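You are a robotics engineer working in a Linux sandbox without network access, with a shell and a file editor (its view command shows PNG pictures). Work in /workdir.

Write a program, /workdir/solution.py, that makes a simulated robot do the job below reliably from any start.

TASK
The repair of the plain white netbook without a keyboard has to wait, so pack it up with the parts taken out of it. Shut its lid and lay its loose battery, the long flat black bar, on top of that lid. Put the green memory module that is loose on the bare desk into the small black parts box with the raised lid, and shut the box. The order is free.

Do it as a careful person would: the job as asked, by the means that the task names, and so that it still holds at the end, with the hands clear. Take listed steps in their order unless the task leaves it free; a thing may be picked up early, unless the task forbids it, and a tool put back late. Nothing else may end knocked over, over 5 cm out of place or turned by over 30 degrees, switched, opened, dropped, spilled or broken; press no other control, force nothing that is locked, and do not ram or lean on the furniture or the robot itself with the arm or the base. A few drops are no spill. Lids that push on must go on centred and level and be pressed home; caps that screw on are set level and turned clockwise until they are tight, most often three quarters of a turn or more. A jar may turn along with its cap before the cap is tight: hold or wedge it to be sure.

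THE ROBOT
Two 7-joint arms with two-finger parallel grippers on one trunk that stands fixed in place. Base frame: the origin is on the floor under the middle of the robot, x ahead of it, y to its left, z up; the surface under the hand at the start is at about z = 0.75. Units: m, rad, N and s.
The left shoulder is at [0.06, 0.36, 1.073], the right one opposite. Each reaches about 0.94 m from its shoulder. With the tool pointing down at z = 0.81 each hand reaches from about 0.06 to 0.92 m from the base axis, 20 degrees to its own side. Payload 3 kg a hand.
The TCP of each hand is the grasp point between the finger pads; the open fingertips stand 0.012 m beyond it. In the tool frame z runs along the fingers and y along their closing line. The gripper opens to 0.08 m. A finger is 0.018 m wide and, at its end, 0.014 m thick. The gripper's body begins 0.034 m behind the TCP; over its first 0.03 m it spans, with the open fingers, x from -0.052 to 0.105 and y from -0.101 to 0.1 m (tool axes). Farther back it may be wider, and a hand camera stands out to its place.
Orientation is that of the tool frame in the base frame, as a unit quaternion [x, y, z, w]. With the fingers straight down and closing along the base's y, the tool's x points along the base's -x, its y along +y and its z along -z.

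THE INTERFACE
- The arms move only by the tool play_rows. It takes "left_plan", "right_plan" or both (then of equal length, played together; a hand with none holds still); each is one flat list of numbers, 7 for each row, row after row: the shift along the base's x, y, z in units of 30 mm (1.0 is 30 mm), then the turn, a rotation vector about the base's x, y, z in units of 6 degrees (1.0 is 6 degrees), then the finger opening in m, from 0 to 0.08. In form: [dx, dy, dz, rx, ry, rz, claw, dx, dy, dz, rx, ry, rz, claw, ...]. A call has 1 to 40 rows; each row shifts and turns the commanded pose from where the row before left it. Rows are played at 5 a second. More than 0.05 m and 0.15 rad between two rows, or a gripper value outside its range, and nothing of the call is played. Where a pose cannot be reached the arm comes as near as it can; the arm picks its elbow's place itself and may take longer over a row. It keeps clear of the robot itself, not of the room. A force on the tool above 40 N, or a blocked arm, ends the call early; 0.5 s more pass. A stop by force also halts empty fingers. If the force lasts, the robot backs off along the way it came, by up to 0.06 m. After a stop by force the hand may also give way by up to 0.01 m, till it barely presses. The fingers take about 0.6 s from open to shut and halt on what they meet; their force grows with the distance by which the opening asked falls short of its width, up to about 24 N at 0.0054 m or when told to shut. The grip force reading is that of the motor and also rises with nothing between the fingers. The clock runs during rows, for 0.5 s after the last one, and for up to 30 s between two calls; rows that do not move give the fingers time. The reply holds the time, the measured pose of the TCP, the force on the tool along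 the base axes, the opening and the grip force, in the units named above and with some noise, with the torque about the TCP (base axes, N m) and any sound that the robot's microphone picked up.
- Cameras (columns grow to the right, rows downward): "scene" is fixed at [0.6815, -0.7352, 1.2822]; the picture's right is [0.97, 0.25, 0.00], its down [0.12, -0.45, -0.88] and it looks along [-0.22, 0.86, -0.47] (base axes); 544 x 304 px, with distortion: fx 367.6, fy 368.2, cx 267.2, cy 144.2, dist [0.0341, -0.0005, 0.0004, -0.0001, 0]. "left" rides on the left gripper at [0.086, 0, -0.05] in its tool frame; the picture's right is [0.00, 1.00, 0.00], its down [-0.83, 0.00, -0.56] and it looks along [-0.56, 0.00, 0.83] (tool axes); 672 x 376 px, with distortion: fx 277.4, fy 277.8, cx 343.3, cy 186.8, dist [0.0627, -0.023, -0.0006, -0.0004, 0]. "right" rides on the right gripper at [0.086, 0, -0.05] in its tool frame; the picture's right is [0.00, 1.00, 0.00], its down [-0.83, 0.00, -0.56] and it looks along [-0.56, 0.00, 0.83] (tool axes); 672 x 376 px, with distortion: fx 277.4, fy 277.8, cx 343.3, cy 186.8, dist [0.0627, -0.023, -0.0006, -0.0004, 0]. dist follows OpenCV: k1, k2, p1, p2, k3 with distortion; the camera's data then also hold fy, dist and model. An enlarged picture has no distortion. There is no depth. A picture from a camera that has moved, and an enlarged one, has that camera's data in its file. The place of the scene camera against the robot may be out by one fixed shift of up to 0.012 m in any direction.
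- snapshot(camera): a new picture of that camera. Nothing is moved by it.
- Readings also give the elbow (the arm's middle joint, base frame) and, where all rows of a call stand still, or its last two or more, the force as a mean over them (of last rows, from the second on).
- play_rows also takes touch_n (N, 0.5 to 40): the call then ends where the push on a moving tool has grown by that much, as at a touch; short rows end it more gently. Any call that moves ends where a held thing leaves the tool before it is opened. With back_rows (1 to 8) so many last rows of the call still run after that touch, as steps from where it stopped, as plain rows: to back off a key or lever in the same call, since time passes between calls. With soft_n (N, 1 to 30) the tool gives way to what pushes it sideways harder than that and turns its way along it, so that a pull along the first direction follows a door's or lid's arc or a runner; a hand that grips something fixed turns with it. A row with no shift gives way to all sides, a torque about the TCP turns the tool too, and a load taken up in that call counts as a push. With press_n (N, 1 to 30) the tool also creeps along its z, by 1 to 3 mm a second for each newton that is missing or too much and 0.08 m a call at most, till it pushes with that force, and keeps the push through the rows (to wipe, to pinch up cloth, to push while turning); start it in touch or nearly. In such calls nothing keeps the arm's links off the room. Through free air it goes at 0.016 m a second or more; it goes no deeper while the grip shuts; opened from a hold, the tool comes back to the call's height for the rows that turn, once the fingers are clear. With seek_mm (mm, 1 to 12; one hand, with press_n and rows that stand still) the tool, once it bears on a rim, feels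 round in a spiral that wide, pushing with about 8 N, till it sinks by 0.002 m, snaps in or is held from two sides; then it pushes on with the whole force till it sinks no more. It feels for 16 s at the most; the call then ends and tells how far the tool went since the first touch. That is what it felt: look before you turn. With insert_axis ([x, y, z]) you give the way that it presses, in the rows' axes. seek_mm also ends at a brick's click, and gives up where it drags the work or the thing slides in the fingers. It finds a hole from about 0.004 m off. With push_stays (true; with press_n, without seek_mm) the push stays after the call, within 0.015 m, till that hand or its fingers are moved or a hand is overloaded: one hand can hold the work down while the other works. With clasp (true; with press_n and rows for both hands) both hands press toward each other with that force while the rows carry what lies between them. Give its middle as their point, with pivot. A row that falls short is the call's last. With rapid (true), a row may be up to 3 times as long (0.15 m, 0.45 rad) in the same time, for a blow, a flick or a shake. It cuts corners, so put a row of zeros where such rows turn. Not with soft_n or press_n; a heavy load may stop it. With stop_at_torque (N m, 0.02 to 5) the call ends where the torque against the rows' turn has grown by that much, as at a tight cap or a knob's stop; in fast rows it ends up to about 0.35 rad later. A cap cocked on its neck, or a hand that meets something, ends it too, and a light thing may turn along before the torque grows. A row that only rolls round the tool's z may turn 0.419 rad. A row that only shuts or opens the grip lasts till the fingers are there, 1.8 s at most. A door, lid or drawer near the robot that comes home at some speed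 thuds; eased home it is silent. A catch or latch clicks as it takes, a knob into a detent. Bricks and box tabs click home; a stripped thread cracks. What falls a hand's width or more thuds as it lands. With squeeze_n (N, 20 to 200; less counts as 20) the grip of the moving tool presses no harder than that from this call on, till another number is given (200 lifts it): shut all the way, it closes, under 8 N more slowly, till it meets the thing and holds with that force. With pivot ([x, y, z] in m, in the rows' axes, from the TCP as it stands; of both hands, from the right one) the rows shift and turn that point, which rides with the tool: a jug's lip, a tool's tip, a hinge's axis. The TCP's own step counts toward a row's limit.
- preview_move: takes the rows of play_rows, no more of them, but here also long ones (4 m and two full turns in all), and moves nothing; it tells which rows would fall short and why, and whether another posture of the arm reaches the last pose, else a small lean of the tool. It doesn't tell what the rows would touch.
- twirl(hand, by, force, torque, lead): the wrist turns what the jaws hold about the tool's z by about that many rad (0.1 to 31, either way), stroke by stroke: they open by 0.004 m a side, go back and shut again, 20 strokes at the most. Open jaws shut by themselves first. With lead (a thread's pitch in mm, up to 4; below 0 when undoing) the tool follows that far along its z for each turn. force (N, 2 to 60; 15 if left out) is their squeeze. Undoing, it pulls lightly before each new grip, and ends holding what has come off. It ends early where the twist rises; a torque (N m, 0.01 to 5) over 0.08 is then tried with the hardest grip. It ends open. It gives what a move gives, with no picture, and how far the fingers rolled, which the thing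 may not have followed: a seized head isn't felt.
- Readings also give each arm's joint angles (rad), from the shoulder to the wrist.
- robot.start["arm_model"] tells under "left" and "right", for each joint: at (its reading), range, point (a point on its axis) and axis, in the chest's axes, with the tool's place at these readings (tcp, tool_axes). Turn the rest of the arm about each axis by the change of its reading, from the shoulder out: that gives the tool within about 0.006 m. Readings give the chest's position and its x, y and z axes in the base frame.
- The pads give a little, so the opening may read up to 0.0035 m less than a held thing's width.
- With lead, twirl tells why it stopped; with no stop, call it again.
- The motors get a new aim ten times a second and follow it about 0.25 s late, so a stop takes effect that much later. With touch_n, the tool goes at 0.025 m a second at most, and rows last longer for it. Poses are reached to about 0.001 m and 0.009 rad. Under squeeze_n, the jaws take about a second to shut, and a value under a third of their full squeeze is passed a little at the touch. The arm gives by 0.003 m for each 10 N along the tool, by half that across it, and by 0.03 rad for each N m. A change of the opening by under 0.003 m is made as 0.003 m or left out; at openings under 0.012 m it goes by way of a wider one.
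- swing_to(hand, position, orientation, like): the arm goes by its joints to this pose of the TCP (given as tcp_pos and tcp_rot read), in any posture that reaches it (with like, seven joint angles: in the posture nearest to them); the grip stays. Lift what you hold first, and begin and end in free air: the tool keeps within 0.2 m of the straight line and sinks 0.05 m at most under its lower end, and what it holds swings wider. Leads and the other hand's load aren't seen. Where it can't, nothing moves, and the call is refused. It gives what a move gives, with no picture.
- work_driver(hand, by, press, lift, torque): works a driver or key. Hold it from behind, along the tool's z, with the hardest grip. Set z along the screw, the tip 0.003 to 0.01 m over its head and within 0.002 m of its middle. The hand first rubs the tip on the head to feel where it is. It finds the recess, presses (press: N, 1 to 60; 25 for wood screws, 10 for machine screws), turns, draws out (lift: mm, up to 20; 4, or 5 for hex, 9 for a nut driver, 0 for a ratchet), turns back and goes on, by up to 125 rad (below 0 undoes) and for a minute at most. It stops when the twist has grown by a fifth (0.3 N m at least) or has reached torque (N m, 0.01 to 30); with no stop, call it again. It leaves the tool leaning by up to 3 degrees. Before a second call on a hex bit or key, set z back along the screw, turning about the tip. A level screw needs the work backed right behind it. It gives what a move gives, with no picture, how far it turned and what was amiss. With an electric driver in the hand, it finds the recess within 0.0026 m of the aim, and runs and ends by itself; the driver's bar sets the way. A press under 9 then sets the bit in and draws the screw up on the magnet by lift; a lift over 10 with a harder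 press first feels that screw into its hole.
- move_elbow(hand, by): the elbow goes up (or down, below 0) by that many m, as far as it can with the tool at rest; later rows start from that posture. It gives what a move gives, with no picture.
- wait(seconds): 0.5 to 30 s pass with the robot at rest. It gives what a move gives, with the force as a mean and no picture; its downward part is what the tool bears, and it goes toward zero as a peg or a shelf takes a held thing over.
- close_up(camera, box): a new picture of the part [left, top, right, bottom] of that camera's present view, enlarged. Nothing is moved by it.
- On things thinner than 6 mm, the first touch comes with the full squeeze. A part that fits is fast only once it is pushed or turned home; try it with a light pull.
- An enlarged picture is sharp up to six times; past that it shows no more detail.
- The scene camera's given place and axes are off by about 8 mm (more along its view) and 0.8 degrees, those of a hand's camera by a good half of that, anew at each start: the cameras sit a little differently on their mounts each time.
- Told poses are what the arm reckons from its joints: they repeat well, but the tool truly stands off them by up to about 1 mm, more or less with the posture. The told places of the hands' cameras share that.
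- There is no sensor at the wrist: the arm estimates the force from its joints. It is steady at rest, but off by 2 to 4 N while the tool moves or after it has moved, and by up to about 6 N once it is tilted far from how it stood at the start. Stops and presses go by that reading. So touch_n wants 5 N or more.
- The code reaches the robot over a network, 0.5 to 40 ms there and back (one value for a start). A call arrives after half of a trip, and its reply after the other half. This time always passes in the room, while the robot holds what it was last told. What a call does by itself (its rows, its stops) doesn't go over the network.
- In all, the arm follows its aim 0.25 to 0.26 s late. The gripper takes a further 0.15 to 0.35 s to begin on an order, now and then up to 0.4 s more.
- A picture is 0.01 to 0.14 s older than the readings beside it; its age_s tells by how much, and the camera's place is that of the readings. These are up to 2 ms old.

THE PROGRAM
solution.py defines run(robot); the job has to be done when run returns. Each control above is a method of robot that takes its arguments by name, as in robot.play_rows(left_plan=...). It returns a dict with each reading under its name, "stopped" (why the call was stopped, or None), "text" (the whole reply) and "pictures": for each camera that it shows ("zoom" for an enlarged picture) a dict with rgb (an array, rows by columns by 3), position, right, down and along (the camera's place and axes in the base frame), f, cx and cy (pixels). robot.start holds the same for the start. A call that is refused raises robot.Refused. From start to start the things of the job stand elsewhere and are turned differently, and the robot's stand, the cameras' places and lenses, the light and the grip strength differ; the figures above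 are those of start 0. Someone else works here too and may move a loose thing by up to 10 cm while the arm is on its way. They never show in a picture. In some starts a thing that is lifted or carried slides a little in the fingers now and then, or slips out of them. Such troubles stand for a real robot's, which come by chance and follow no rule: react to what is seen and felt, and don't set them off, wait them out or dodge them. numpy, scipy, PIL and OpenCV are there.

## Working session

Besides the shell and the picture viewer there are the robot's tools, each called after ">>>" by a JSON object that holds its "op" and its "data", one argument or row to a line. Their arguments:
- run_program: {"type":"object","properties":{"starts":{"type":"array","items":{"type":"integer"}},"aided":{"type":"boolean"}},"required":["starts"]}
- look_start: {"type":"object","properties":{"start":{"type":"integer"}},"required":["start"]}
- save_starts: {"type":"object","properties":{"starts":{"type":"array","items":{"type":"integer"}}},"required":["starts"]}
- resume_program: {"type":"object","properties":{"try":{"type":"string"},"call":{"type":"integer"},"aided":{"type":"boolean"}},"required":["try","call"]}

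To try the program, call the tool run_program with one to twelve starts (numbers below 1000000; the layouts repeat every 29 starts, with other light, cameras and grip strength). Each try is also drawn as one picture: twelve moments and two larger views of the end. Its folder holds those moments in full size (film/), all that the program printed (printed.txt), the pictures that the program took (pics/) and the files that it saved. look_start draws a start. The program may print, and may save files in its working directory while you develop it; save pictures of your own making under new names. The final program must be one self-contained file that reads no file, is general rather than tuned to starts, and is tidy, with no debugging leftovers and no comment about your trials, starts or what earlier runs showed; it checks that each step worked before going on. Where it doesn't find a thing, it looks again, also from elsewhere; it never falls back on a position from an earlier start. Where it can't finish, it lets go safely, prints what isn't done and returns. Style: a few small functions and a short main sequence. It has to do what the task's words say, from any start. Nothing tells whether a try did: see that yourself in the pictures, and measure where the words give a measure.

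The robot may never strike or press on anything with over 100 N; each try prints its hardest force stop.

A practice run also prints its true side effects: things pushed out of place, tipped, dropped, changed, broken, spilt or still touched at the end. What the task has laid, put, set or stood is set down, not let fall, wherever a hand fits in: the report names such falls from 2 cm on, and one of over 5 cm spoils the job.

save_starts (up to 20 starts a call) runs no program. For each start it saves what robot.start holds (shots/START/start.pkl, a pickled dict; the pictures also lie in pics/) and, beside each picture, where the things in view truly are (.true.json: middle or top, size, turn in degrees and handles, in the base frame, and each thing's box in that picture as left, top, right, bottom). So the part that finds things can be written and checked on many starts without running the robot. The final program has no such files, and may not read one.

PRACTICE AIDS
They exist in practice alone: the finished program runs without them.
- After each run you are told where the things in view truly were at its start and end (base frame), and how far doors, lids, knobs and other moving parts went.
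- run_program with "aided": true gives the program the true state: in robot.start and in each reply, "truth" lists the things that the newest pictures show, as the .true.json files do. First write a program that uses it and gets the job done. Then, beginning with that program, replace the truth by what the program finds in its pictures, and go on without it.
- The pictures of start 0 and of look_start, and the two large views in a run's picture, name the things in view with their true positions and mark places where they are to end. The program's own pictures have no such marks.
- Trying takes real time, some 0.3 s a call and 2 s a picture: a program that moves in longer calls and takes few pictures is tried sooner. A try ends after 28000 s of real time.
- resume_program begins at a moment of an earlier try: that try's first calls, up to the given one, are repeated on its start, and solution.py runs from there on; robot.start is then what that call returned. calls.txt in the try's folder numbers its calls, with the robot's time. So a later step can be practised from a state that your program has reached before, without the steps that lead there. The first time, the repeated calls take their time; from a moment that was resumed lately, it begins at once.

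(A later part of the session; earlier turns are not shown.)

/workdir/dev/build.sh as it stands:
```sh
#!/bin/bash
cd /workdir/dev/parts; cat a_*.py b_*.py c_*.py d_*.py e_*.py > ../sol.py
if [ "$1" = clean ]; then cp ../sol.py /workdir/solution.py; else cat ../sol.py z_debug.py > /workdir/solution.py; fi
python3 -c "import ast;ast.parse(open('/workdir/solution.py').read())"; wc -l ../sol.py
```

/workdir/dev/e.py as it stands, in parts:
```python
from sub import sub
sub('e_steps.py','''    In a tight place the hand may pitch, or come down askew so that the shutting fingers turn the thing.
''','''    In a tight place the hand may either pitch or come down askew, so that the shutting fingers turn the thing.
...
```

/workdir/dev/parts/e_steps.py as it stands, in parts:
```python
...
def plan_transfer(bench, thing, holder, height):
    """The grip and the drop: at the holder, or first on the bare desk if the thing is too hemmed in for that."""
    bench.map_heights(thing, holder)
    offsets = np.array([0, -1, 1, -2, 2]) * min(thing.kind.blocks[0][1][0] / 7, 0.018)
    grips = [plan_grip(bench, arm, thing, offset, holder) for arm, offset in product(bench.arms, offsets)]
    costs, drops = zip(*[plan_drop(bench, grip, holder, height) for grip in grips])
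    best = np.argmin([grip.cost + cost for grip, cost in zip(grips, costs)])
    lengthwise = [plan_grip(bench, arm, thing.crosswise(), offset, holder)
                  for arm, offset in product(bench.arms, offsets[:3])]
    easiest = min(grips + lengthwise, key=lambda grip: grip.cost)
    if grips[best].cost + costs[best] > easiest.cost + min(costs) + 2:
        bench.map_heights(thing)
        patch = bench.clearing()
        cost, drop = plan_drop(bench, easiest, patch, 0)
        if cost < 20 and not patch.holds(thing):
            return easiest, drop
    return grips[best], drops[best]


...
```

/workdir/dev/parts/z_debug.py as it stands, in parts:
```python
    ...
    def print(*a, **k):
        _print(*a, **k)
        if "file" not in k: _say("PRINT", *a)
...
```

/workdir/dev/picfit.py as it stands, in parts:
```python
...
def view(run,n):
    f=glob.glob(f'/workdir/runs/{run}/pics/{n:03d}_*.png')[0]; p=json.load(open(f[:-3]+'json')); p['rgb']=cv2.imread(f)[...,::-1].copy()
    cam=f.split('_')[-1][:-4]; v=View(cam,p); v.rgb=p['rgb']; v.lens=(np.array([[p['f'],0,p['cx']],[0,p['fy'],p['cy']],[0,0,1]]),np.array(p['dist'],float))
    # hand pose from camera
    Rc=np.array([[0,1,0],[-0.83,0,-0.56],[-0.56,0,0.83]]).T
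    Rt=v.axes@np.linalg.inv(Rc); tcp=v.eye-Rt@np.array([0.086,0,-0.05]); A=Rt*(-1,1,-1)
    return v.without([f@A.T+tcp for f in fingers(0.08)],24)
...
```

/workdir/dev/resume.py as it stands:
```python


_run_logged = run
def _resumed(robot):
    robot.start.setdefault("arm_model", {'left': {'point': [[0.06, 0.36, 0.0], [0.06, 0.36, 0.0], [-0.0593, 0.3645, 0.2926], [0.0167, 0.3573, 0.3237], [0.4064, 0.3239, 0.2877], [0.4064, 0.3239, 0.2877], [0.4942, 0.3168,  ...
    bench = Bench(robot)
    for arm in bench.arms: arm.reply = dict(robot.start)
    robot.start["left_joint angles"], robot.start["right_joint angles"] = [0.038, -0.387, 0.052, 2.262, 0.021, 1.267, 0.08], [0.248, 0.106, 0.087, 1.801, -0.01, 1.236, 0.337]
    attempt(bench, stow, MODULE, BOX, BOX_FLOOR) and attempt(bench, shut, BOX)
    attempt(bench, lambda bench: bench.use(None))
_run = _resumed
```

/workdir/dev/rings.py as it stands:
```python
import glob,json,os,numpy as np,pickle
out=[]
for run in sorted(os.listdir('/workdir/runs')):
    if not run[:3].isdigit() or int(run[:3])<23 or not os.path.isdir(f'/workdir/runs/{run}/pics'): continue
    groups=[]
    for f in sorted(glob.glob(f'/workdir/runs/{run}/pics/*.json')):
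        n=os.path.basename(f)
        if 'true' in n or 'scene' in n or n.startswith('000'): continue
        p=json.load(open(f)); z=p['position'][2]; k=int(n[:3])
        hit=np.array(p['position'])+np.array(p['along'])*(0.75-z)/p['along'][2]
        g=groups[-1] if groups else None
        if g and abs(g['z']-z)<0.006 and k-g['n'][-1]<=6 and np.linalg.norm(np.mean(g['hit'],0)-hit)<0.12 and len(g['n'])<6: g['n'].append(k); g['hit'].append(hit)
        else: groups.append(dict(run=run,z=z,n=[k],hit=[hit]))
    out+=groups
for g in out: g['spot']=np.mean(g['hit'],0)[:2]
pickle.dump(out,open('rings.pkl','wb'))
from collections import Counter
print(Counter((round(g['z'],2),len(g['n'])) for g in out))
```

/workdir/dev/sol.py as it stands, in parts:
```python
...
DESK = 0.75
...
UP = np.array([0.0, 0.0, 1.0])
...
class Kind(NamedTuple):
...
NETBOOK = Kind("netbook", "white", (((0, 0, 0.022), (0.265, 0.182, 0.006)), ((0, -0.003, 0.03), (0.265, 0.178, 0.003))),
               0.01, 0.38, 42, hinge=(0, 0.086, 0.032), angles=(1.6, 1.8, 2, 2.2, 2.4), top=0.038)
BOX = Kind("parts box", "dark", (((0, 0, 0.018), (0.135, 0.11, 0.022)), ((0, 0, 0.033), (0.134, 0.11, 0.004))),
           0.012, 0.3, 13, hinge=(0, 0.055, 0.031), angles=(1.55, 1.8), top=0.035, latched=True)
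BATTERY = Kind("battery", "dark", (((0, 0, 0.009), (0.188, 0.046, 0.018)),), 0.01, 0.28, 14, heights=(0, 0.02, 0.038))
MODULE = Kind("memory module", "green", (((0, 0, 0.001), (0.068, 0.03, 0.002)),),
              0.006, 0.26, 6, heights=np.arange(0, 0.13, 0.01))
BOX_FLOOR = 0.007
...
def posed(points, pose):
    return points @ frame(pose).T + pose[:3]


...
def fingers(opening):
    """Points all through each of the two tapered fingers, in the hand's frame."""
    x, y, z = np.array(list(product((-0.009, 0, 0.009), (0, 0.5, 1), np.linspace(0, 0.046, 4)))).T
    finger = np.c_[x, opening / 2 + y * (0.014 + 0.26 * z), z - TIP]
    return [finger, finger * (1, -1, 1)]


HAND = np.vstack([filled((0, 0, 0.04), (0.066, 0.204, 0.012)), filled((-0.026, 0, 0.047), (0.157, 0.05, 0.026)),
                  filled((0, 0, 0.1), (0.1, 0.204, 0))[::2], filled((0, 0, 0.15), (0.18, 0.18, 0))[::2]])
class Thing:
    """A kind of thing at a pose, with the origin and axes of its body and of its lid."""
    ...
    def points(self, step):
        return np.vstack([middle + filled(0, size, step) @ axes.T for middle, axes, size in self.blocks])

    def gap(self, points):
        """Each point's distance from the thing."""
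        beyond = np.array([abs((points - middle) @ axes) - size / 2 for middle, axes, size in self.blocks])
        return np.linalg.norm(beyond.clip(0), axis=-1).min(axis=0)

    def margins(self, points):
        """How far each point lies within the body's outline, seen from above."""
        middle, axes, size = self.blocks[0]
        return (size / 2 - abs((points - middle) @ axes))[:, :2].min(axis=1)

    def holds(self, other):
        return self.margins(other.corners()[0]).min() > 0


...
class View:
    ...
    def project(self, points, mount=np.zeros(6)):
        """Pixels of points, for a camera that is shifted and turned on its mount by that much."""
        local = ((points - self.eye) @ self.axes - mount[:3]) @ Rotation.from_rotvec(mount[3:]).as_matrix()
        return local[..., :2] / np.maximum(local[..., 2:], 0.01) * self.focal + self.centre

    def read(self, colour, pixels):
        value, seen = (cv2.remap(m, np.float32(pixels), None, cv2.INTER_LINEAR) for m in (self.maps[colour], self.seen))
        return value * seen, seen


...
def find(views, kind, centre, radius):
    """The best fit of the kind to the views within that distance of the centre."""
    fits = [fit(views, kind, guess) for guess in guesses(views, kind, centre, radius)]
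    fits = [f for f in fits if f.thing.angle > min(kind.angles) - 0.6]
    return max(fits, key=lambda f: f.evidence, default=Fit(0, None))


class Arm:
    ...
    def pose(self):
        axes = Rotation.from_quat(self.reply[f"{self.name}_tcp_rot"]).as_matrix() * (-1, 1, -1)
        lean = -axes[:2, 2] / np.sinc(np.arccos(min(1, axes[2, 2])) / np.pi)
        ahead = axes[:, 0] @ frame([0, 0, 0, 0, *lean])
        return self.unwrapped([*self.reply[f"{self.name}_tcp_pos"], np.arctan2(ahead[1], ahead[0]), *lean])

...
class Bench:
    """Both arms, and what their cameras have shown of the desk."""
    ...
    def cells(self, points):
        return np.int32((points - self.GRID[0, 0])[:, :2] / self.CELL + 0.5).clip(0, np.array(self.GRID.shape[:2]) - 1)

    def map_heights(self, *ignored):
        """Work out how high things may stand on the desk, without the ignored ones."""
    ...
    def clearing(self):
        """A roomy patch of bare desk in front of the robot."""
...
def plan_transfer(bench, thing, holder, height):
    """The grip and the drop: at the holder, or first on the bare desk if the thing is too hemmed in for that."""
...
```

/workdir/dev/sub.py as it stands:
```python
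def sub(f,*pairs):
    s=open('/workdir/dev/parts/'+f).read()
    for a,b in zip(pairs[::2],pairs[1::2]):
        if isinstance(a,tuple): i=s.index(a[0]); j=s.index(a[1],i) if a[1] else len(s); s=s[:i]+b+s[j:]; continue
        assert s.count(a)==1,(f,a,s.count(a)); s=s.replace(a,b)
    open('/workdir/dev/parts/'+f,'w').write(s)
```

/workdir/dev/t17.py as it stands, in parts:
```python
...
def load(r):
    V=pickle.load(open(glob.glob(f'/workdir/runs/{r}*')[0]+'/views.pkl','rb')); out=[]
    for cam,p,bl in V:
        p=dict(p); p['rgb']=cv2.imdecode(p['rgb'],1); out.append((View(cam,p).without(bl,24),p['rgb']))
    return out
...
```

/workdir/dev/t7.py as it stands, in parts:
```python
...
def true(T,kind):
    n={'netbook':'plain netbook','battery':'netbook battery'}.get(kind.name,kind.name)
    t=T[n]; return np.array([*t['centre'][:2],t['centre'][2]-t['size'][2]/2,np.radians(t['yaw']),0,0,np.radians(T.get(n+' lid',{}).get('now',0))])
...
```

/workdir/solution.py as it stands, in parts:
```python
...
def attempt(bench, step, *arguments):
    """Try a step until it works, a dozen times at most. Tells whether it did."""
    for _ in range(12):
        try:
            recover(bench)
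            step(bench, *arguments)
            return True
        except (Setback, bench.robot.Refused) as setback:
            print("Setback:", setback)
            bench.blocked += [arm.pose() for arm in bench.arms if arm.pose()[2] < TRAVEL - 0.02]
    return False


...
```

View /tmp/a.png

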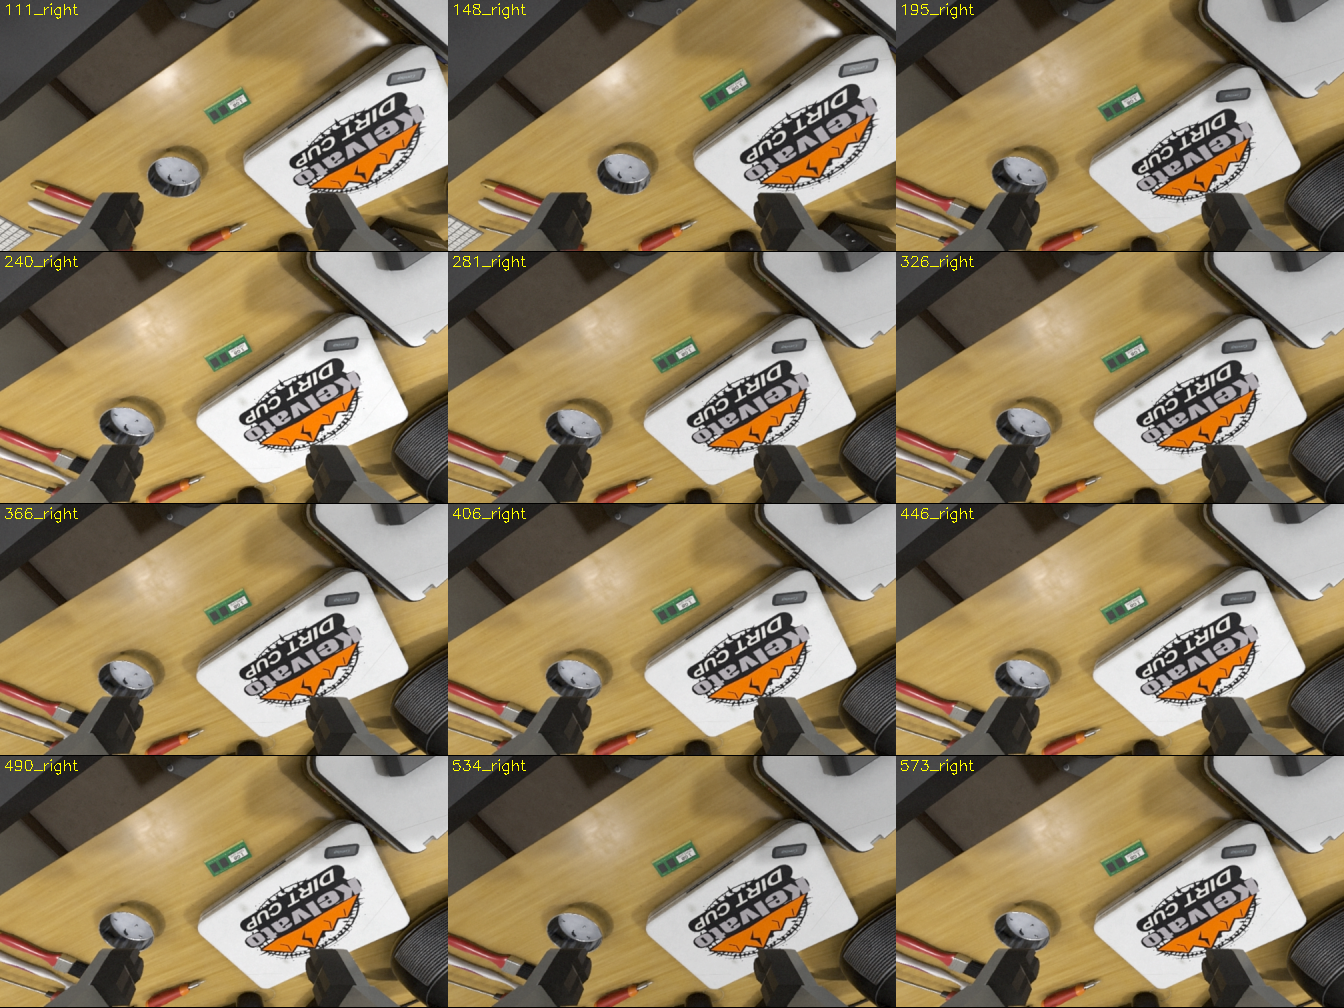

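```bash
cd /workdir/runs/046_start700; awk '{print $1,$2,$4}' calls.txt | sed -n 124,142p | tr '\n' ';'; cd /workdir/dev; ./build.sh; cat resume.py >> ../solution.py; sed -i 's/for _ in range(12):/for _ in range(4):/' ../solution.py
```

```text
124 387.3 snapshot;125 402.6 play_rows;126 408.4 play_rows;127 411.5 play_rows;128 412.9 play_rows;129 414.5 play_rows;130 415.4 play_rows;131 421.0 play_rows;132 423.1 play_rows;133 424.8 play_rows;134 426.7 play_rows;135 430.1 play_rows;136 431.1 swing_to;137 435.4 play_rows;138 435.5 snapshot;139 439.6 play_rows;140 439.6 snapshot;141 443.8 play_rows;142 443.8 snapshot;733 ../sol.py
```

>>> {"op": "resume_program", "data": {
  "try": "046_start700",
  "call": 134
}}

```text
start 700: the program ran to its end; ended at 807 s after 128 calls; force stops 0; side effects: none; picture: runs/047_start700/film.png
truly, at the start (base frame, m): plain netbook lid middle [0.448, 0.322, 0.843], turned to 134.3 degrees (shut 0.0, open 115.0); netbook battery middle [0.55, -0.175, 0.759], turned 0.0 degrees; plain netbook middle [0.32, 0.252, 0.761], turned -61.0 degrees; memory module middle [0.34, -0.1, 0.752], turned -90.0 degrees; parts box middle [0.784, 0.034, 0.766], turned 39.0 degrees; parts box lid middle [0.739, 0.091, 0.833], turned to 104.8 degrees (shut 0.0, open 105.0); volume dial middle [0.678, 0.372, 0.869], turned to 60.0 degrees (shut 0.0, open 240.0); disc lid middle [0.689, 0.282, 0.865], turned to -0.0 degrees (shut 0.0, open 80.0); stickered netbook lid middle [0.498, 0.018, 0.782], turned to -0.0 degrees (shut 0.0, open 115.0); tuning dial middle [0.678, 0.192, 0.869], turned to 60.0 degrees (shut 0.0, open 240.0); stickered netbook top cover middle [0.493, 0.017, 0.765], turned -80.0 degrees; mode switch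 middle [0.705, 0.379, 0.866], slid to 0.0 (shut 0.0, open 0.018); stickered netbook middle [0.505, 0.019, 0.762], turned -80.0 degrees; play button middle [0.706, 0.194, 0.863], slid to -0.0 (shut 0.0, open 0.002); cross bit middle [0.58, -0.215, 0.758], turned -90.0 degrees; plain netbook power button middle [0.428, 0.189, 0.776], slid to -0.0 (shut 0.0, open 0.001)
truly, at the end (base frame, m): plain netbook lid middle [0.318, 0.25, 0.783], turned to -0.0 degrees (shut 0.0, open 115.0); netbook battery middle [0.318, 0.251, 0.797], turned 98.0 degrees; plain netbook middle [0.319, 0.25, 0.761], turned -62.0 degrees; memory module middle [0.783, 0.035, 0.761], turned -40.0 degrees; parts box middle [0.778, 0.027, 0.765], turned 41.0 degrees; parts box lid middle [0.778, 0.026, 0.783], turned to -0.0 degrees (shut 0.0, open 105.0); toothbrush middle [0.392, -0.483, 0.756], turned 21.0 degrees; long flat screwdriver middle [0.434, -0.516, 0.763], turned 30.0 degrees; dusting brush middle [0.368, -0.431, 0.756], turned 23.0 degrees; volume dial middle [0.678, 0.372, 0.869], turned to 60.0 degrees (shut 0.0, open 240.0); spare netbook keyboard middle [0.335, -0.73, 0.752], turned -86.0 degrees; charging plug middle [0.586, -0.41, 0.756], turned 8.0 degrees; carton flap middle [0.581, -0.793, 0.848], turned to -0.0 degrees (shut 0.0, open 120.0); plain netbook top cover middle [0.314, 0.248, 0.765], turned -62.0 degrees; voltage dial middle [0.723, -0.422, 0.842], turned to 0.0 degrees (shut 0.0, open 240.0); screw tin middle [0.393, -0.236, 0.764], turned -90.0 degrees
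truly, parts that move: plain netbook lid turns from 0 (shut) to 115 (open) degrees: 134.3 at the start, -0 to 134.3 on the way, -0 at the end; parts box lid turns from 0 (shut) to 105 (open) degrees: 104.8 at the start, -0 to 104.8 on the way, -0 at the end; volume dial turns from 0 (shut) to 240 (open) degrees: 60 at the start, 60 to 60 on the way, 60 at the end; disc lid turns from 0 (shut) to 80 (open) degrees: -0 at the start, -0 to -0 on the way, -0 at the end; stickered netbook lid turns from 0 (shut) to 115 (open) degrees: -0 at the start, -0 to -0 on the way, -0 at the end; tuning dial turns from 0 (shut) to 240 (open) degrees: 60 at the start, 60 to 60 on the way, 60 at the end; mode switch slides from 0 (shut) to 18 (open) mm: 0 at the start, 0 to 0 on the way, 0 at the end; play button slides from 0 (shut) to 2 (open) mm: -0 at the start, -0 to -0 on the way, -0 at the end
Setback: the memory module is not in its place yet
```

```bash
cd /workdir/dev; ./build.sh clean; grep -E "clearing|chosen|find mem" ../runs/047_start700/log.txt | cut -c1-150; cat > state.py <<'E'
"""rebuild the bench of a run from its pictures"""
from picfit import *
import pickle
class R: pass
def rebuild(run,upto,box_ring,mod_ring,bspot,mspot):
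    r=R(); r.start=pickle.load(open(f"/workdir/shots/{int(run.split('start')[1])%29}/start.pkl",'rb'))
    b=Bench(r)
    for f in sorted(glob.glob(f'/workdir/runs/{run}/pics/*.png')):
        n=int(f.split('/')[-1][:3])
        if n==0 or n>upto: continue
        v=view(run,n)
        for i,level in enumerate(b.LEVELS):
            p=v.project(b.GRID+level*UP); b.free[i]+=v.read('bare',p)[0]+0.6*(level>NETBOOK.top)*v.read('white',p)[0]
    box=find([view(run,n) for n in box_ring],BOX,np.array(bspot),0.13).thing
    mod=find([view(run,n) for n in mod_ring],MODULE,np.array(mspot),0.13).thing
    b.known={BOX.name:box,MODULE.name:mod}
    return b,box,mod
E
cat > t26.py <<'E'
from state import *
import sol
run='046_start700'
b,box,mod=rebuild(run,199,(95,97,99,104,106,108) if 0 else [int(f.split('/')[-1][:3]) for f in sorted(glob.glob(f'/workdir/runs/{run}/pics/*.png')) if 93<int(f.split('/')[-1][:3])<111],(186,189,191,195,197,199),(0.784,0.034),(0.365,-0.032))
b.known['netbook']=Thing(NETBOOK,[0.319,0.25,0.75,np.radians(-62),0,0,0])
print(box.pose,mod.pose)
pg=sol.plan_grip
def g(bb,a,t,o,h):
    r=pg(bb,a,t,o,h); print(a.name,round(o,3),t.kind.blocks[0][1][1],round(r.cost,2),r.pose,round(r.opening,3)); return r
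sol.plan_grip=g
gr,d=sol.plan_transfer(b,mod,box,BOX_FLOOR); print('chosen',gr.cost,gr.pose,gr.opening,d)
b.map_heights(mod); p=b.clearing(); print(p.at,p.blocks[0][2],p.holds(mod))
i,j=b.cells(np.array([mod.at]))[0]
for k in range(j-8,j+9,2): print(round(b.TICKS[1][k],3),''.join('%d'%round((h-DESK)*100) for h in b.heights[i-4:i+30,k]))
print('x from',b.TICKS[0][i-4])
t=json.load(open(glob.glob('/workdir/shots/4/pics/*scene.true.json')[0])); t=t if isinstance(t,list) else t['things']
print([{k:v for k,v in x.items() if k!='box'} for x in t if x['name'].startswith('stickered netbook') and 'button' not in x['name']])
E
python3 t26.py
```

```text
733 ../sol.py
  228 find memory module 6 views r 0.48 -> 25 [ 0.362 -0.029  0.749  1.627  0.004 -0.003 -0.   ]
  253 find memory module 6 views r 0.13 -> 111 [ 0.367 -0.032  0.741  1.605 -0.002  0.002 -0.   ]
  261 clearing [ 0.32 -0.13  0.75] [0.16 0.16 0.  ]
  262 chosen left cost 0.35 offset 0.000 opening 0.078 pitch 0.00 skew -1.57 to [ 0.32  -0.13   0.762 -2.356 -0.001 -0.01 ]
  317 find memory module 3 views r 0.13 -> 70 [ 0.32  -0.131  0.746  2.373  0.001  0.    -0.   ]
  321 find memory module 3 views r 0.13 -> 70 [ 0.32  -0.131  0.746  2.371  0.002  0.     0.   ]
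  329 chosen right cost 0.09 offset 0.019 opening 0.054 pitch 0.00 skew 0.00 to [0.799 0.026 0.782 2.432 0.274 0.021]
  378 find memory module 6 views r 0.13 -> 131 [ 0.787  0.037  0.763  2.442 -0.006 -0.007 -0.   ]
[ 0.785  0.036  0.752  0.684  0.021 -0.015  1.826] [ 0.366 -0.032  0.741  1.596 -0.001  0.001  0.   ]
left 0.0 0.03 3.13 [ 0.363 -0.033  0.762  4.737  0.    -0.   ] 0.047
left -0.01 0.03 2.39 [ 0.363 -0.042  0.762  4.737  0.    -0.   ] 0.047
left 0.01 0.03 3.75 [ 0.363 -0.023  0.762  4.737  0.    -0.   ] 0.047
left -0.019 0.03 1.96 [ 0.363 -0.052  0.762  4.714  0.    -0.   ] 0.047
left 0.019 0.03 4.76 [ 0.362 -0.013  0.762  4.714  0.    -0.   ] 0.047
right 0.0 0.03 3.13 [ 0.363 -0.033  0.762  1.596 -0.     0.   ] 0.047
right -0.01 0.03 3.75 [ 0.363 -0.023  0.762  1.596 -0.     0.   ] 0.047
right 0.01 0.03 2.39 [ 0.363 -0.042  0.762  1.596 -0.     0.   ] 0.047
right -0.019 0.03 4.76 [ 0.362 -0.013  0.762  1.572 -0.     0.   ] 0.047
right 0.019 0.03 1.96 [ 0.363 -0.052  0.762  1.572 -0.     0.   ] 0.047
left 0.0 0.068 0.35 [ 0.366 -0.032  0.762  3.167 -0.    -0.   ] 0.078
left -0.01 0.068 0.64 [ 0.357 -0.033  0.762  3.167 -0.    -0.   ] 0.078
left 0.01 0.068 0.64 [ 0.376 -0.032  0.762  3.167 -0.    -0.   ] 0.078
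right 0.0 0.068 0.35 [ 0.366 -0.032  0.762  3.167 -0.    -0.   ] 0.078
right -0.01 0.068 0.64 [ 0.357 -0.033  0.762  3.167 -0.    -0.   ] 0.078
right 0.01 0.068 0.64 [ 0.376 -0.032  0.762  3.167 -0.    -0.   ] 0.078
chosen 1.959696969696975 [ 0.363 -0.052  0.762  1.572 -0.     0.   ] 0.04742905474942182 [0.799 0.026 0.782 2.435 0.274 0.018]
[0.32 0.   0.75] [0.161 0.161 0.   ] True
-0.07 0000000000000444444444444444444444
-0.06 0000000000002444444444444444444444
-0.05 0000000000003444444444444444444444
-0.04 0000000000004444444444444444444444
-0.03 0000000000024444444444444444444444
-0.02 0000000000044444444444444444444445
-0.01 0000000000244444444444444444444445
0.0 0000000000444444444444444444444445
0.01 0000000001444444444444444444444455
x from 0.3450000000000002
[{'name': 'stickered netbook lid', 'centre': [0.498, 0.018, 0.782], 'handles': [[0.4, 0.0, 0.782]], 'moves': 'turns', 'axis': [-0.18, 0.98, 0.0], 'pivot': [0.591, 0.034, 0.782], 'now': -0.0, 'shut_open': [0.0, 115.0]}, {'name': 'stickered netbook top cover', 'centre': [0.493, 0.017, 0.765], 'size': [0.266, 0.19, 0.021], 'yaw': -80.0, 'tilt': 0, 'foot_top_z': [0.755, 0.776]}]
```

```bash
cd /workdir/dev; python3 - <<'E'
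from sub import sub
sub('e_steps.py','if cost < 20 and not patch.holds(thing):','if cost < 20 and np.linalg.norm((patch.at - thing.at)[:2]) > 0.02:')
E
./build.sh clean; cat >> t26.py <<'E'
sol.plan_grip=pg
b.blocked.append(gr.pose)
gr,d=sol.plan_transfer(b,mod,box,BOX_FLOOR); print('after one miss: chosen',gr.cost,gr.pose,gr.opening,d)
m2=Thing(MODULE,[*d[:2],DESK,d[3]+np.pi/2,0,0,0]); b.known[MODULE.name]=m2
gr,d=sol.plan_transfer(b,m2,box,BOX_FLOOR); print('from the patch: chosen',gr.cost,gr.pose,gr.opening,d)
E
python3 t26.py | tail -2
```

```text
733 ../sol.py
after one miss: chosen 0.35003558143421387 [ 0.366 -0.032  0.762  3.167 -0.    -0.   ] 0.07800000000000001 [ 0.32   0.     0.762 -2.358  0.002 -0.   ]
from the patch: chosen 0.09285714304889514 [ 0.334 -0.014  0.762  2.354 -0.     0.   ] 0.05399999999999999 [0.799 0.026 0.782 2.438 0.275 0.023]
```

```bash
cd /workdir/dev; python3 - <<'E'
import glob,re,numpy as np
for f in sorted(glob.glob('/workdir/runs/*/log.txt')):
    last={};between={}
    for l in open(f):
        m=re.match(r'\s*\d+ find (battery|memory module) \d+ views r 0.13 -> (\d+) \[(.*)\]',l)
        if m:
            k=m[1]; p=np.array(m[3].split(),float)
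            if k in last and between.get(k)=='miss' and np.linalg.norm(p[:2]-last[k][:2])>0.015:
                print(f.split('/')[3],k,last[k][[0,1,3]],'->',p[[0,1,3]],'d',(p-last[k])[:2].round(3),round(np.linalg.norm((p-last[k])[:2]),3))
            last[k]=p; between[k]=None
        if 'PRINT' in l and ('not in the fingers' in l or 'came down' in l or 'arm stopped' in l):
            for k in between: between[k]='miss'
E
```

```text
010_start204 memory module [ 0.342 -0.099  1.596] -> [ 0.468 -0.013  0.314] d [0.126 0.086] 0.153
013_start291 memory module [ 0.341 -0.099  1.575] -> [ 0.705 -0.094  1.214] d [0.364 0.005] 0.364
013_start292 memory module [ 0.342 -0.149  1.574] -> [ 0.801 -0.106  2.778] d [0.459 0.043] 0.461
013_start307 memory module [ 0.341 -0.101  1.569] -> [ 0.337 -0.121  1.559] d [-0.004 -0.02 ] 0.02
013_start316 memory module [ 0.341 -0.151  1.576] -> [ 0.701 -0.078  3.091] d [0.36  0.073] 0.367
016_start408 memory module [ 0.342 -0.149  1.576] -> [ 0.265 -0.218  1.332] d [-0.077 -0.069] 0.103
016_start433 battery [ 0.549 -0.226  3.144] -> [ 0.523 -0.208 -0.011] d [-0.026  0.018] 0.032
023_start586 battery [ 0.55  -0.225 -0.008] -> [ 0.492 -0.21   0.015] d [-0.058  0.015] 0.06
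024_start581 battery [ 0.551 -0.176 -0.002] -> [ 0.527 -0.157  3.135] d [-0.024  0.019] 0.031
024_start585 battery [ 0.551 -0.225  3.138] -> [ 0.525 -0.21  -0.01 ] d [-0.026  0.015] 0.03
024_start589 battery [ 0.651 -0.226 -0.003] -> [ 0.625 -0.213 -0.001] d [-0.026  0.013] 0.029
024_start591 memory module [ 0.34  -0.151  1.569] -> [ 0.328 -0.084  1.561] d [-0.012  0.067] 0.068
029_start616 battery [ 0.599 -0.175  3.14 ] -> [ 0.572 -0.164  3.121] d [-0.027  0.011] 0.029
029_start629 memory module [ 0.391 -0.099  1.568] -> [ 0.337 -0.158  1.602] d [-0.054 -0.059] 0.08
032_start653 memory module [ 0.34  -0.15   1.582] -> [ 0.282 -0.205  1.471] d [-0.058 -0.055] 0.08
038_start655 memory module [ 0.315 -0.001  0.799] -> [ 0.314 -0.089  0.772] d [-0.001 -0.088] 0.088
045_start687 memory module [ 0.386 -0.092  2.34 ] -> [ 0.383 -0.022  2.314] d [-0.003  0.07 ] 0.07
```

```bash
cd /workdir/dev; cat > t27.py <<'E'
from state import *
import sol, sys
from functools import lru_cache
run,what,N=sys.argv[1],sys.argv[2],int(sys.argv[3])
s=int(run.split('start')[1])%29
T={}
for st in (s,):
  for f in glob.glob(f'/workdir/shots/{st}/pics/*.true.json'):
    t=json.load(open(f)); t=t if isinstance(t,list) else t['things']
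    T.update({x['name']:x for x in t})
sh=np.array(T['memory module']['centre'])[:2]-(0.34,-0.15)
def block(c,size,yaw): 
    return Thing(Kind('o','',(((0,0,size[2]/2),size),),0,0,0),[*(np.array(c)+sh),DESK,np.radians(yaw),0,0,0])
obs=[block((0.497,-0.032),(0.266,0.2,0.037),-80),block((0.319,0.201),(0.266,0.19,0.038),-61),block((0.58,-0.334),(0.11,0.022,0.022),-90),block((0.755,-0.362),(0.34,0.13,0.09),-91)]
obs+=[block((0.393,-0.286),(0.078,0.032,0.028),a) for a in (0,45,90,135)]
pics=[int(f.split('/')[-1][:3]) for f in sorted(glob.glob(f'/workdir/runs/{run}/pics/*.png'))]
rings=[g for g in pickle.load(open('rings.pkl','rb')) if g['run']==run]
br=[g for g in rings if round(g['z'],2)==1.05 and len(g['n'])>=5][0]; mr=[g for g in rings if round(g['z'],2)==1.02][0]
b,box,mod=rebuild(run,9999,br['n'],mr['n'],br['spot'],mr['spot'])
net=Thing(NETBOOK,[*(np.array([0.319,0.201])+sh),0.75,np.radians(-61),0,0,0]); b.known['netbook']=net
kind,holder,height,home,yaw0,rad=(MODULE,box,BOX_FLOOR,(0.34,-0.15),np.pi/2,0.17) if what=='m' else (BATTERY,net,NETBOOK.top,(0.55,-0.225),0,0.1)
if what=='b': del b.known[MODULE.name]
memo={}; pd=sol.plan_drop
def drop(bb,g,h,hh):
    key=(g.arm.name,np.round(g.load[[0,-1]],3).tobytes(),tuple(np.round(h.at,2)))
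    if key not in memo: memo[key]=pd(bb,g,h,hh)
    return memo[key]
sol.plan_drop=drop
rng=np.random.default_rng(s); n=0
def clear(points): return min(o.gap(points).min() for o in obs)
while n<N:
    d=rng.uniform(-rad,rad,2)
    t=Thing(kind,[*(home+sh+d),DESK,yaw0+rng.normal(0,.1),0,0,0]); P=t.points(0.005)
    c=clear(P)
    if np.linalg.norm(d)>rad or not 0.008<c<0.045 or (b.free[0][tuple(b.cells(P).T)]<1).mean()>0.3: continue
    n+=1; b.blocked=[]; seq=''; at=t.pose.copy()
    for k in range(12):
        b.known[kind.name]=t
        g,dr=sol.plan_transfer(b,t,holder,height)
        ok=clear(posed(np.vstack([HAND,*fingers(g.opening),*fingers(g.opening+0.002)]),g.pose))>0.0015
        if not ok: seq+='x'; b.blocked.append(g.pose); continue
        if holder.margins(dr[None,:3])[0]>0: seq+='B'; break
        seq+='d'; L=posed(g.load,dr); u=np.linalg.svd((L-L.mean(0))[:,:2])[2][0]
        t=Thing(kind,[*L.mean(0)[:2],DESK,np.arctan2(u[1],u[0]),0,0,0])
    print(what,run,(at[:2]-sh).round(3),'yaw %.2f clear %.3f'%(at[3],c),seq,flush=True)
E
python3 rings.py >/dev/null; (OMP_NUM_THREADS=1 timeout 560 python3 t27.py 046_start694 m 40 > t27_m.txt &  OMP_NUM_THREADS=1 timeout 560 python3 t27.py 046_start699 b 40 > t27_b.txt & wait); for f in m b; do awk '{print $NF}' t27_$f.txt | sort | uniq -c; grep -v 'B$' t27_$f.txt; grep 'xxx.*B$' t27_$f.txt; done
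```

```text
     27 B
     12 dB
      1 xxxxxxxxxxxx
m 046_start694 [0.353 0.014] yaw 1.52 clear 0.010 xxxxxxxxxxxx
     32 B
      2 xB
      1 xxB
      5 xxxxxxxxxxxx
b 046_start699 [ 0.519 -0.207] yaw 0.08 clear 0.011 xxxxxxxxxxxx
b 046_start699 [ 0.568 -0.188] yaw 0.20 clear 0.009 xxxxxxxxxxxx
b 046_start699 [ 0.565 -0.205] yaw 0.13 clear 0.022 xxxxxxxxxxxx
b 046_start699 [ 0.522 -0.209] yaw 0.03 clear 0.009 xxxxxxxxxxxx
b 046_start699 [ 0.544 -0.2  ] yaw 0.08 clear 0.009 xxxxxxxxxxxx
```

```bash
cd /workdir/runs; for r in 016_start433 023_start586 024_start581 024_start585 024_start589 029_start616; do echo == $r; awk '/PRINT/{c++} c==1' $r/log.txt | grep -E "find battery|chosen|PRINT|tn|touch_n" | grep -v "None  $" | head -6 | sed 's/stopped in row \([0-9]*\) ([a-z]* hand): the force on the tool.\{0,25\}/TOUCH\1/; s/  */ /g' | cut -c1-150; done
```

```text
== 016_start433
 170 PRINT Setback: the battery is not in the fingers as planned
 201 find battery 3 views r 0.13 -> 89 [ 0.523 -0.208 0.758 -0.011 0.002 0.001 0. ]
 237 play left t 253.1 {'touch_n': 6} at [ 0.559 -0.214 0.762 -0.012 -0.002 0.004] F [-1.3, 0.9, 0.9] open 0.0618 TOUCH19
 239 play left t 254.9 {'touch_n': 10} at [ 0.559 -0.214 0.762 -0.012 0. 0. ] F [-0.6, 0.3, 1.4] open 0.0618 TOUCH6
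 255 play left t 273.6 {'touch_n': 6} at [ 0.333 0.168 0.804 -1.075 0.003 -0.002] F [-0.7, 0.6, 0.0] open 0.0462 TOUCH13
 256 play left t 274.6 {'touch_n': 10} at [ 0.333 0.168 0.803 -1.075 0.002 -0.001] F [0.2, 0.6, -0.7] open 0.0462 TOUCH2
== 023_start586
 260 PRINT Setback: a finger came down on something near the battery
 291 find battery 3 views r 0.13 -> 115 [ 0.492 -0.21 0.749 0.015 0.001 -0.001 0. ]
 347 play left t 253.8 {'touch_n': 6} at [ 0.528 -0.214 0.774 0.02 -0.004 0.006] F [0.5, -3.2, 1.6] open 0.0616 TOUCH3
 348 play left t 256.1 {'touch_n': 10} at [ 0.529 -0.214 0.772 0.02 -0. 0.01 ] F [0.5, -2.7, 2.5] open 0.0614 TOUCH9
 355 play left t 268.3 {'touch_n': 6} at [ 0.336 0.17 0.81 -1.073 0.004 -0. ] F [0.0, 0.5, -1.2] open 0.046 TOUCH6
 356 play left t 269.6 {'touch_n': 10} at [ 0.337 0.169 0.81 -1.075 0.006 -0.001] F [0.5, 0.3, -2.2] open 0.046 TOUCH4
== 024_start581
 253 PRINT Setback: a finger came down on something near the battery
 290 find battery 3 views r 0.13 -> 114 [ 0.527 -0.157 0.747 3.135 0.003 -0. 0. ]
 358 play left t 256.5 {'touch_n': 6} at [ 0.564 -0.161 0.77 -0.002 0. 0.002] F [0.7, -0.3, 0.5] open 0.0619 TOUCH6
 359 play left t 258.4 {'touch_n': 10} at [ 0.564 -0.162 0.767 -0.004 -0.002 0.006] F [1.9, -3.1, 1.3] open 0.0614 TOUCH7
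 371 play left t 271.6 {'touch_n': 6} at [ 0.337 0.219 0.809 -1.066 -0.017 -0.001] F [-0.2, 1.6, 1.5] open 0.0458 TOUCH7
 372 play left t 273.1 {'touch_n': 10} at [ 0.336 0.219 0.809 -1.068 -0.017 -0.001] F [-0.1, 0.8, -0.1] open 0.0458 TOUCH4
== 024_start585
 222 PRINT Setback: a finger came down on something near the battery
 261 find battery 3 views r 0.13 -> 131 [ 0.525 -0.21 0.747 -0.01 0.002 -0. -0. ]
 323 play left t 258.2 {'touch_n': 6} at [ 0.56 -0.215 0.762 -0.006 0. 0. ] F [1.0, 0.5, 1.4] open 0.0619 TOUCH15
 324 play left t 260.1 {'touch_n': 10} at [ 0.56 -0.215 0.762 -0.006 0. 0. ] F [1.0, -0.5, 2.1] open 0.0619 TOUCH7
 334 play left t 273.8 {'touch_n': 6} at [ 0.336 0.169 0.804 -1.068 0. 0.004] F [-0.3, 0.9, -0.1] open 0.0461 TOUCH9
 336 play left t 275.0 {'touch_n': 10} at [ 0.337 0.169 0.804 -1.068 0. 0.004] F [0.1, -0.9, 0.0] open 0.0461 TOUCH3
== 024_start589
 223 PRINT Setback: a finger came down on something near the battery
 265 find battery 3 views r 0.13 -> 131 [ 0.625 -0.213 0.738 -0.001 -0.001 0. -0. ]
 301 play right t 248.5 {'touch_n': 6} at [ 0.661 -0.217 0.762 -0.156 -0.002 0. ] F [-0.4, 0.8, 0.0] open 0.065 TOUCH14
 302 play right t 250.2 {'touch_n': 10} at [ 0.661 -0.216 0.762 -0.156 -0.004 0. ] F [0.2, 0.7, 0.9] open 0.065 TOUCH6
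 314 play right t 265.6 {'touch_n': 6} at [ 0.402 0.233 0.805 2.071 0.007 -0.009] F [0.3, 1.8, -0.6] open 0.0459 TOUCH11
 316 play right t 267.2 {'touch_n': 10} at [ 0.403 0.233 0.805 2.071 0.007 -0.011] F [-0.4, 0.9, -0.4] open 0.0459 TOUCH6
== 029_start616
 269 PRINT Setback: a finger came down on something near the battery
 306 find battery 3 views r 0.13 -> 134 [ 0.572 -0.164 0.74 3.121 0.001 -0. 0. ]
 330 play left t 253.7 {'touch_n': 6} at [ 0.59 -0.169 0.762 -0.022 -0.004 0. ] F [0.6, 1.2, 1.9] open 0.0616 TOUCH13
 331 play left t 255.3 {'touch_n': 10} at [ 0.59 -0.169 0.762 -0.022 -0.004 0. ] F [0.9, 2.0, 1.7] open 0.0616 TOUCH5
 344 play left t 271.1 {'touch_n': 6} at [ 0.383 0.24 0.804 -0.707 0.004 -0.008] F [-0.3, 1.2, -0.2] open 0.0458 TOUCH10
 345 play left t 272.2 {'touch_n': 10} at [ 0.383 0.239 0.804 -0.705 0.004 -0.008] F [1.4, 0.7, -1.3] open 0.0458 TOUCH3
```

```bash
cd /workdir/dev && ./build.sh clean && wc -l ../solution.py && awk 'length>120' ../solution.py | wc -l; grep -n "open(\|pickle\|truth" ../solution.py; ls /workdir | tail -30
```

```text
733 ../sol.py
733 ../solution.py
0
dev
pics
runs
shots
solution.py
start0
view
```

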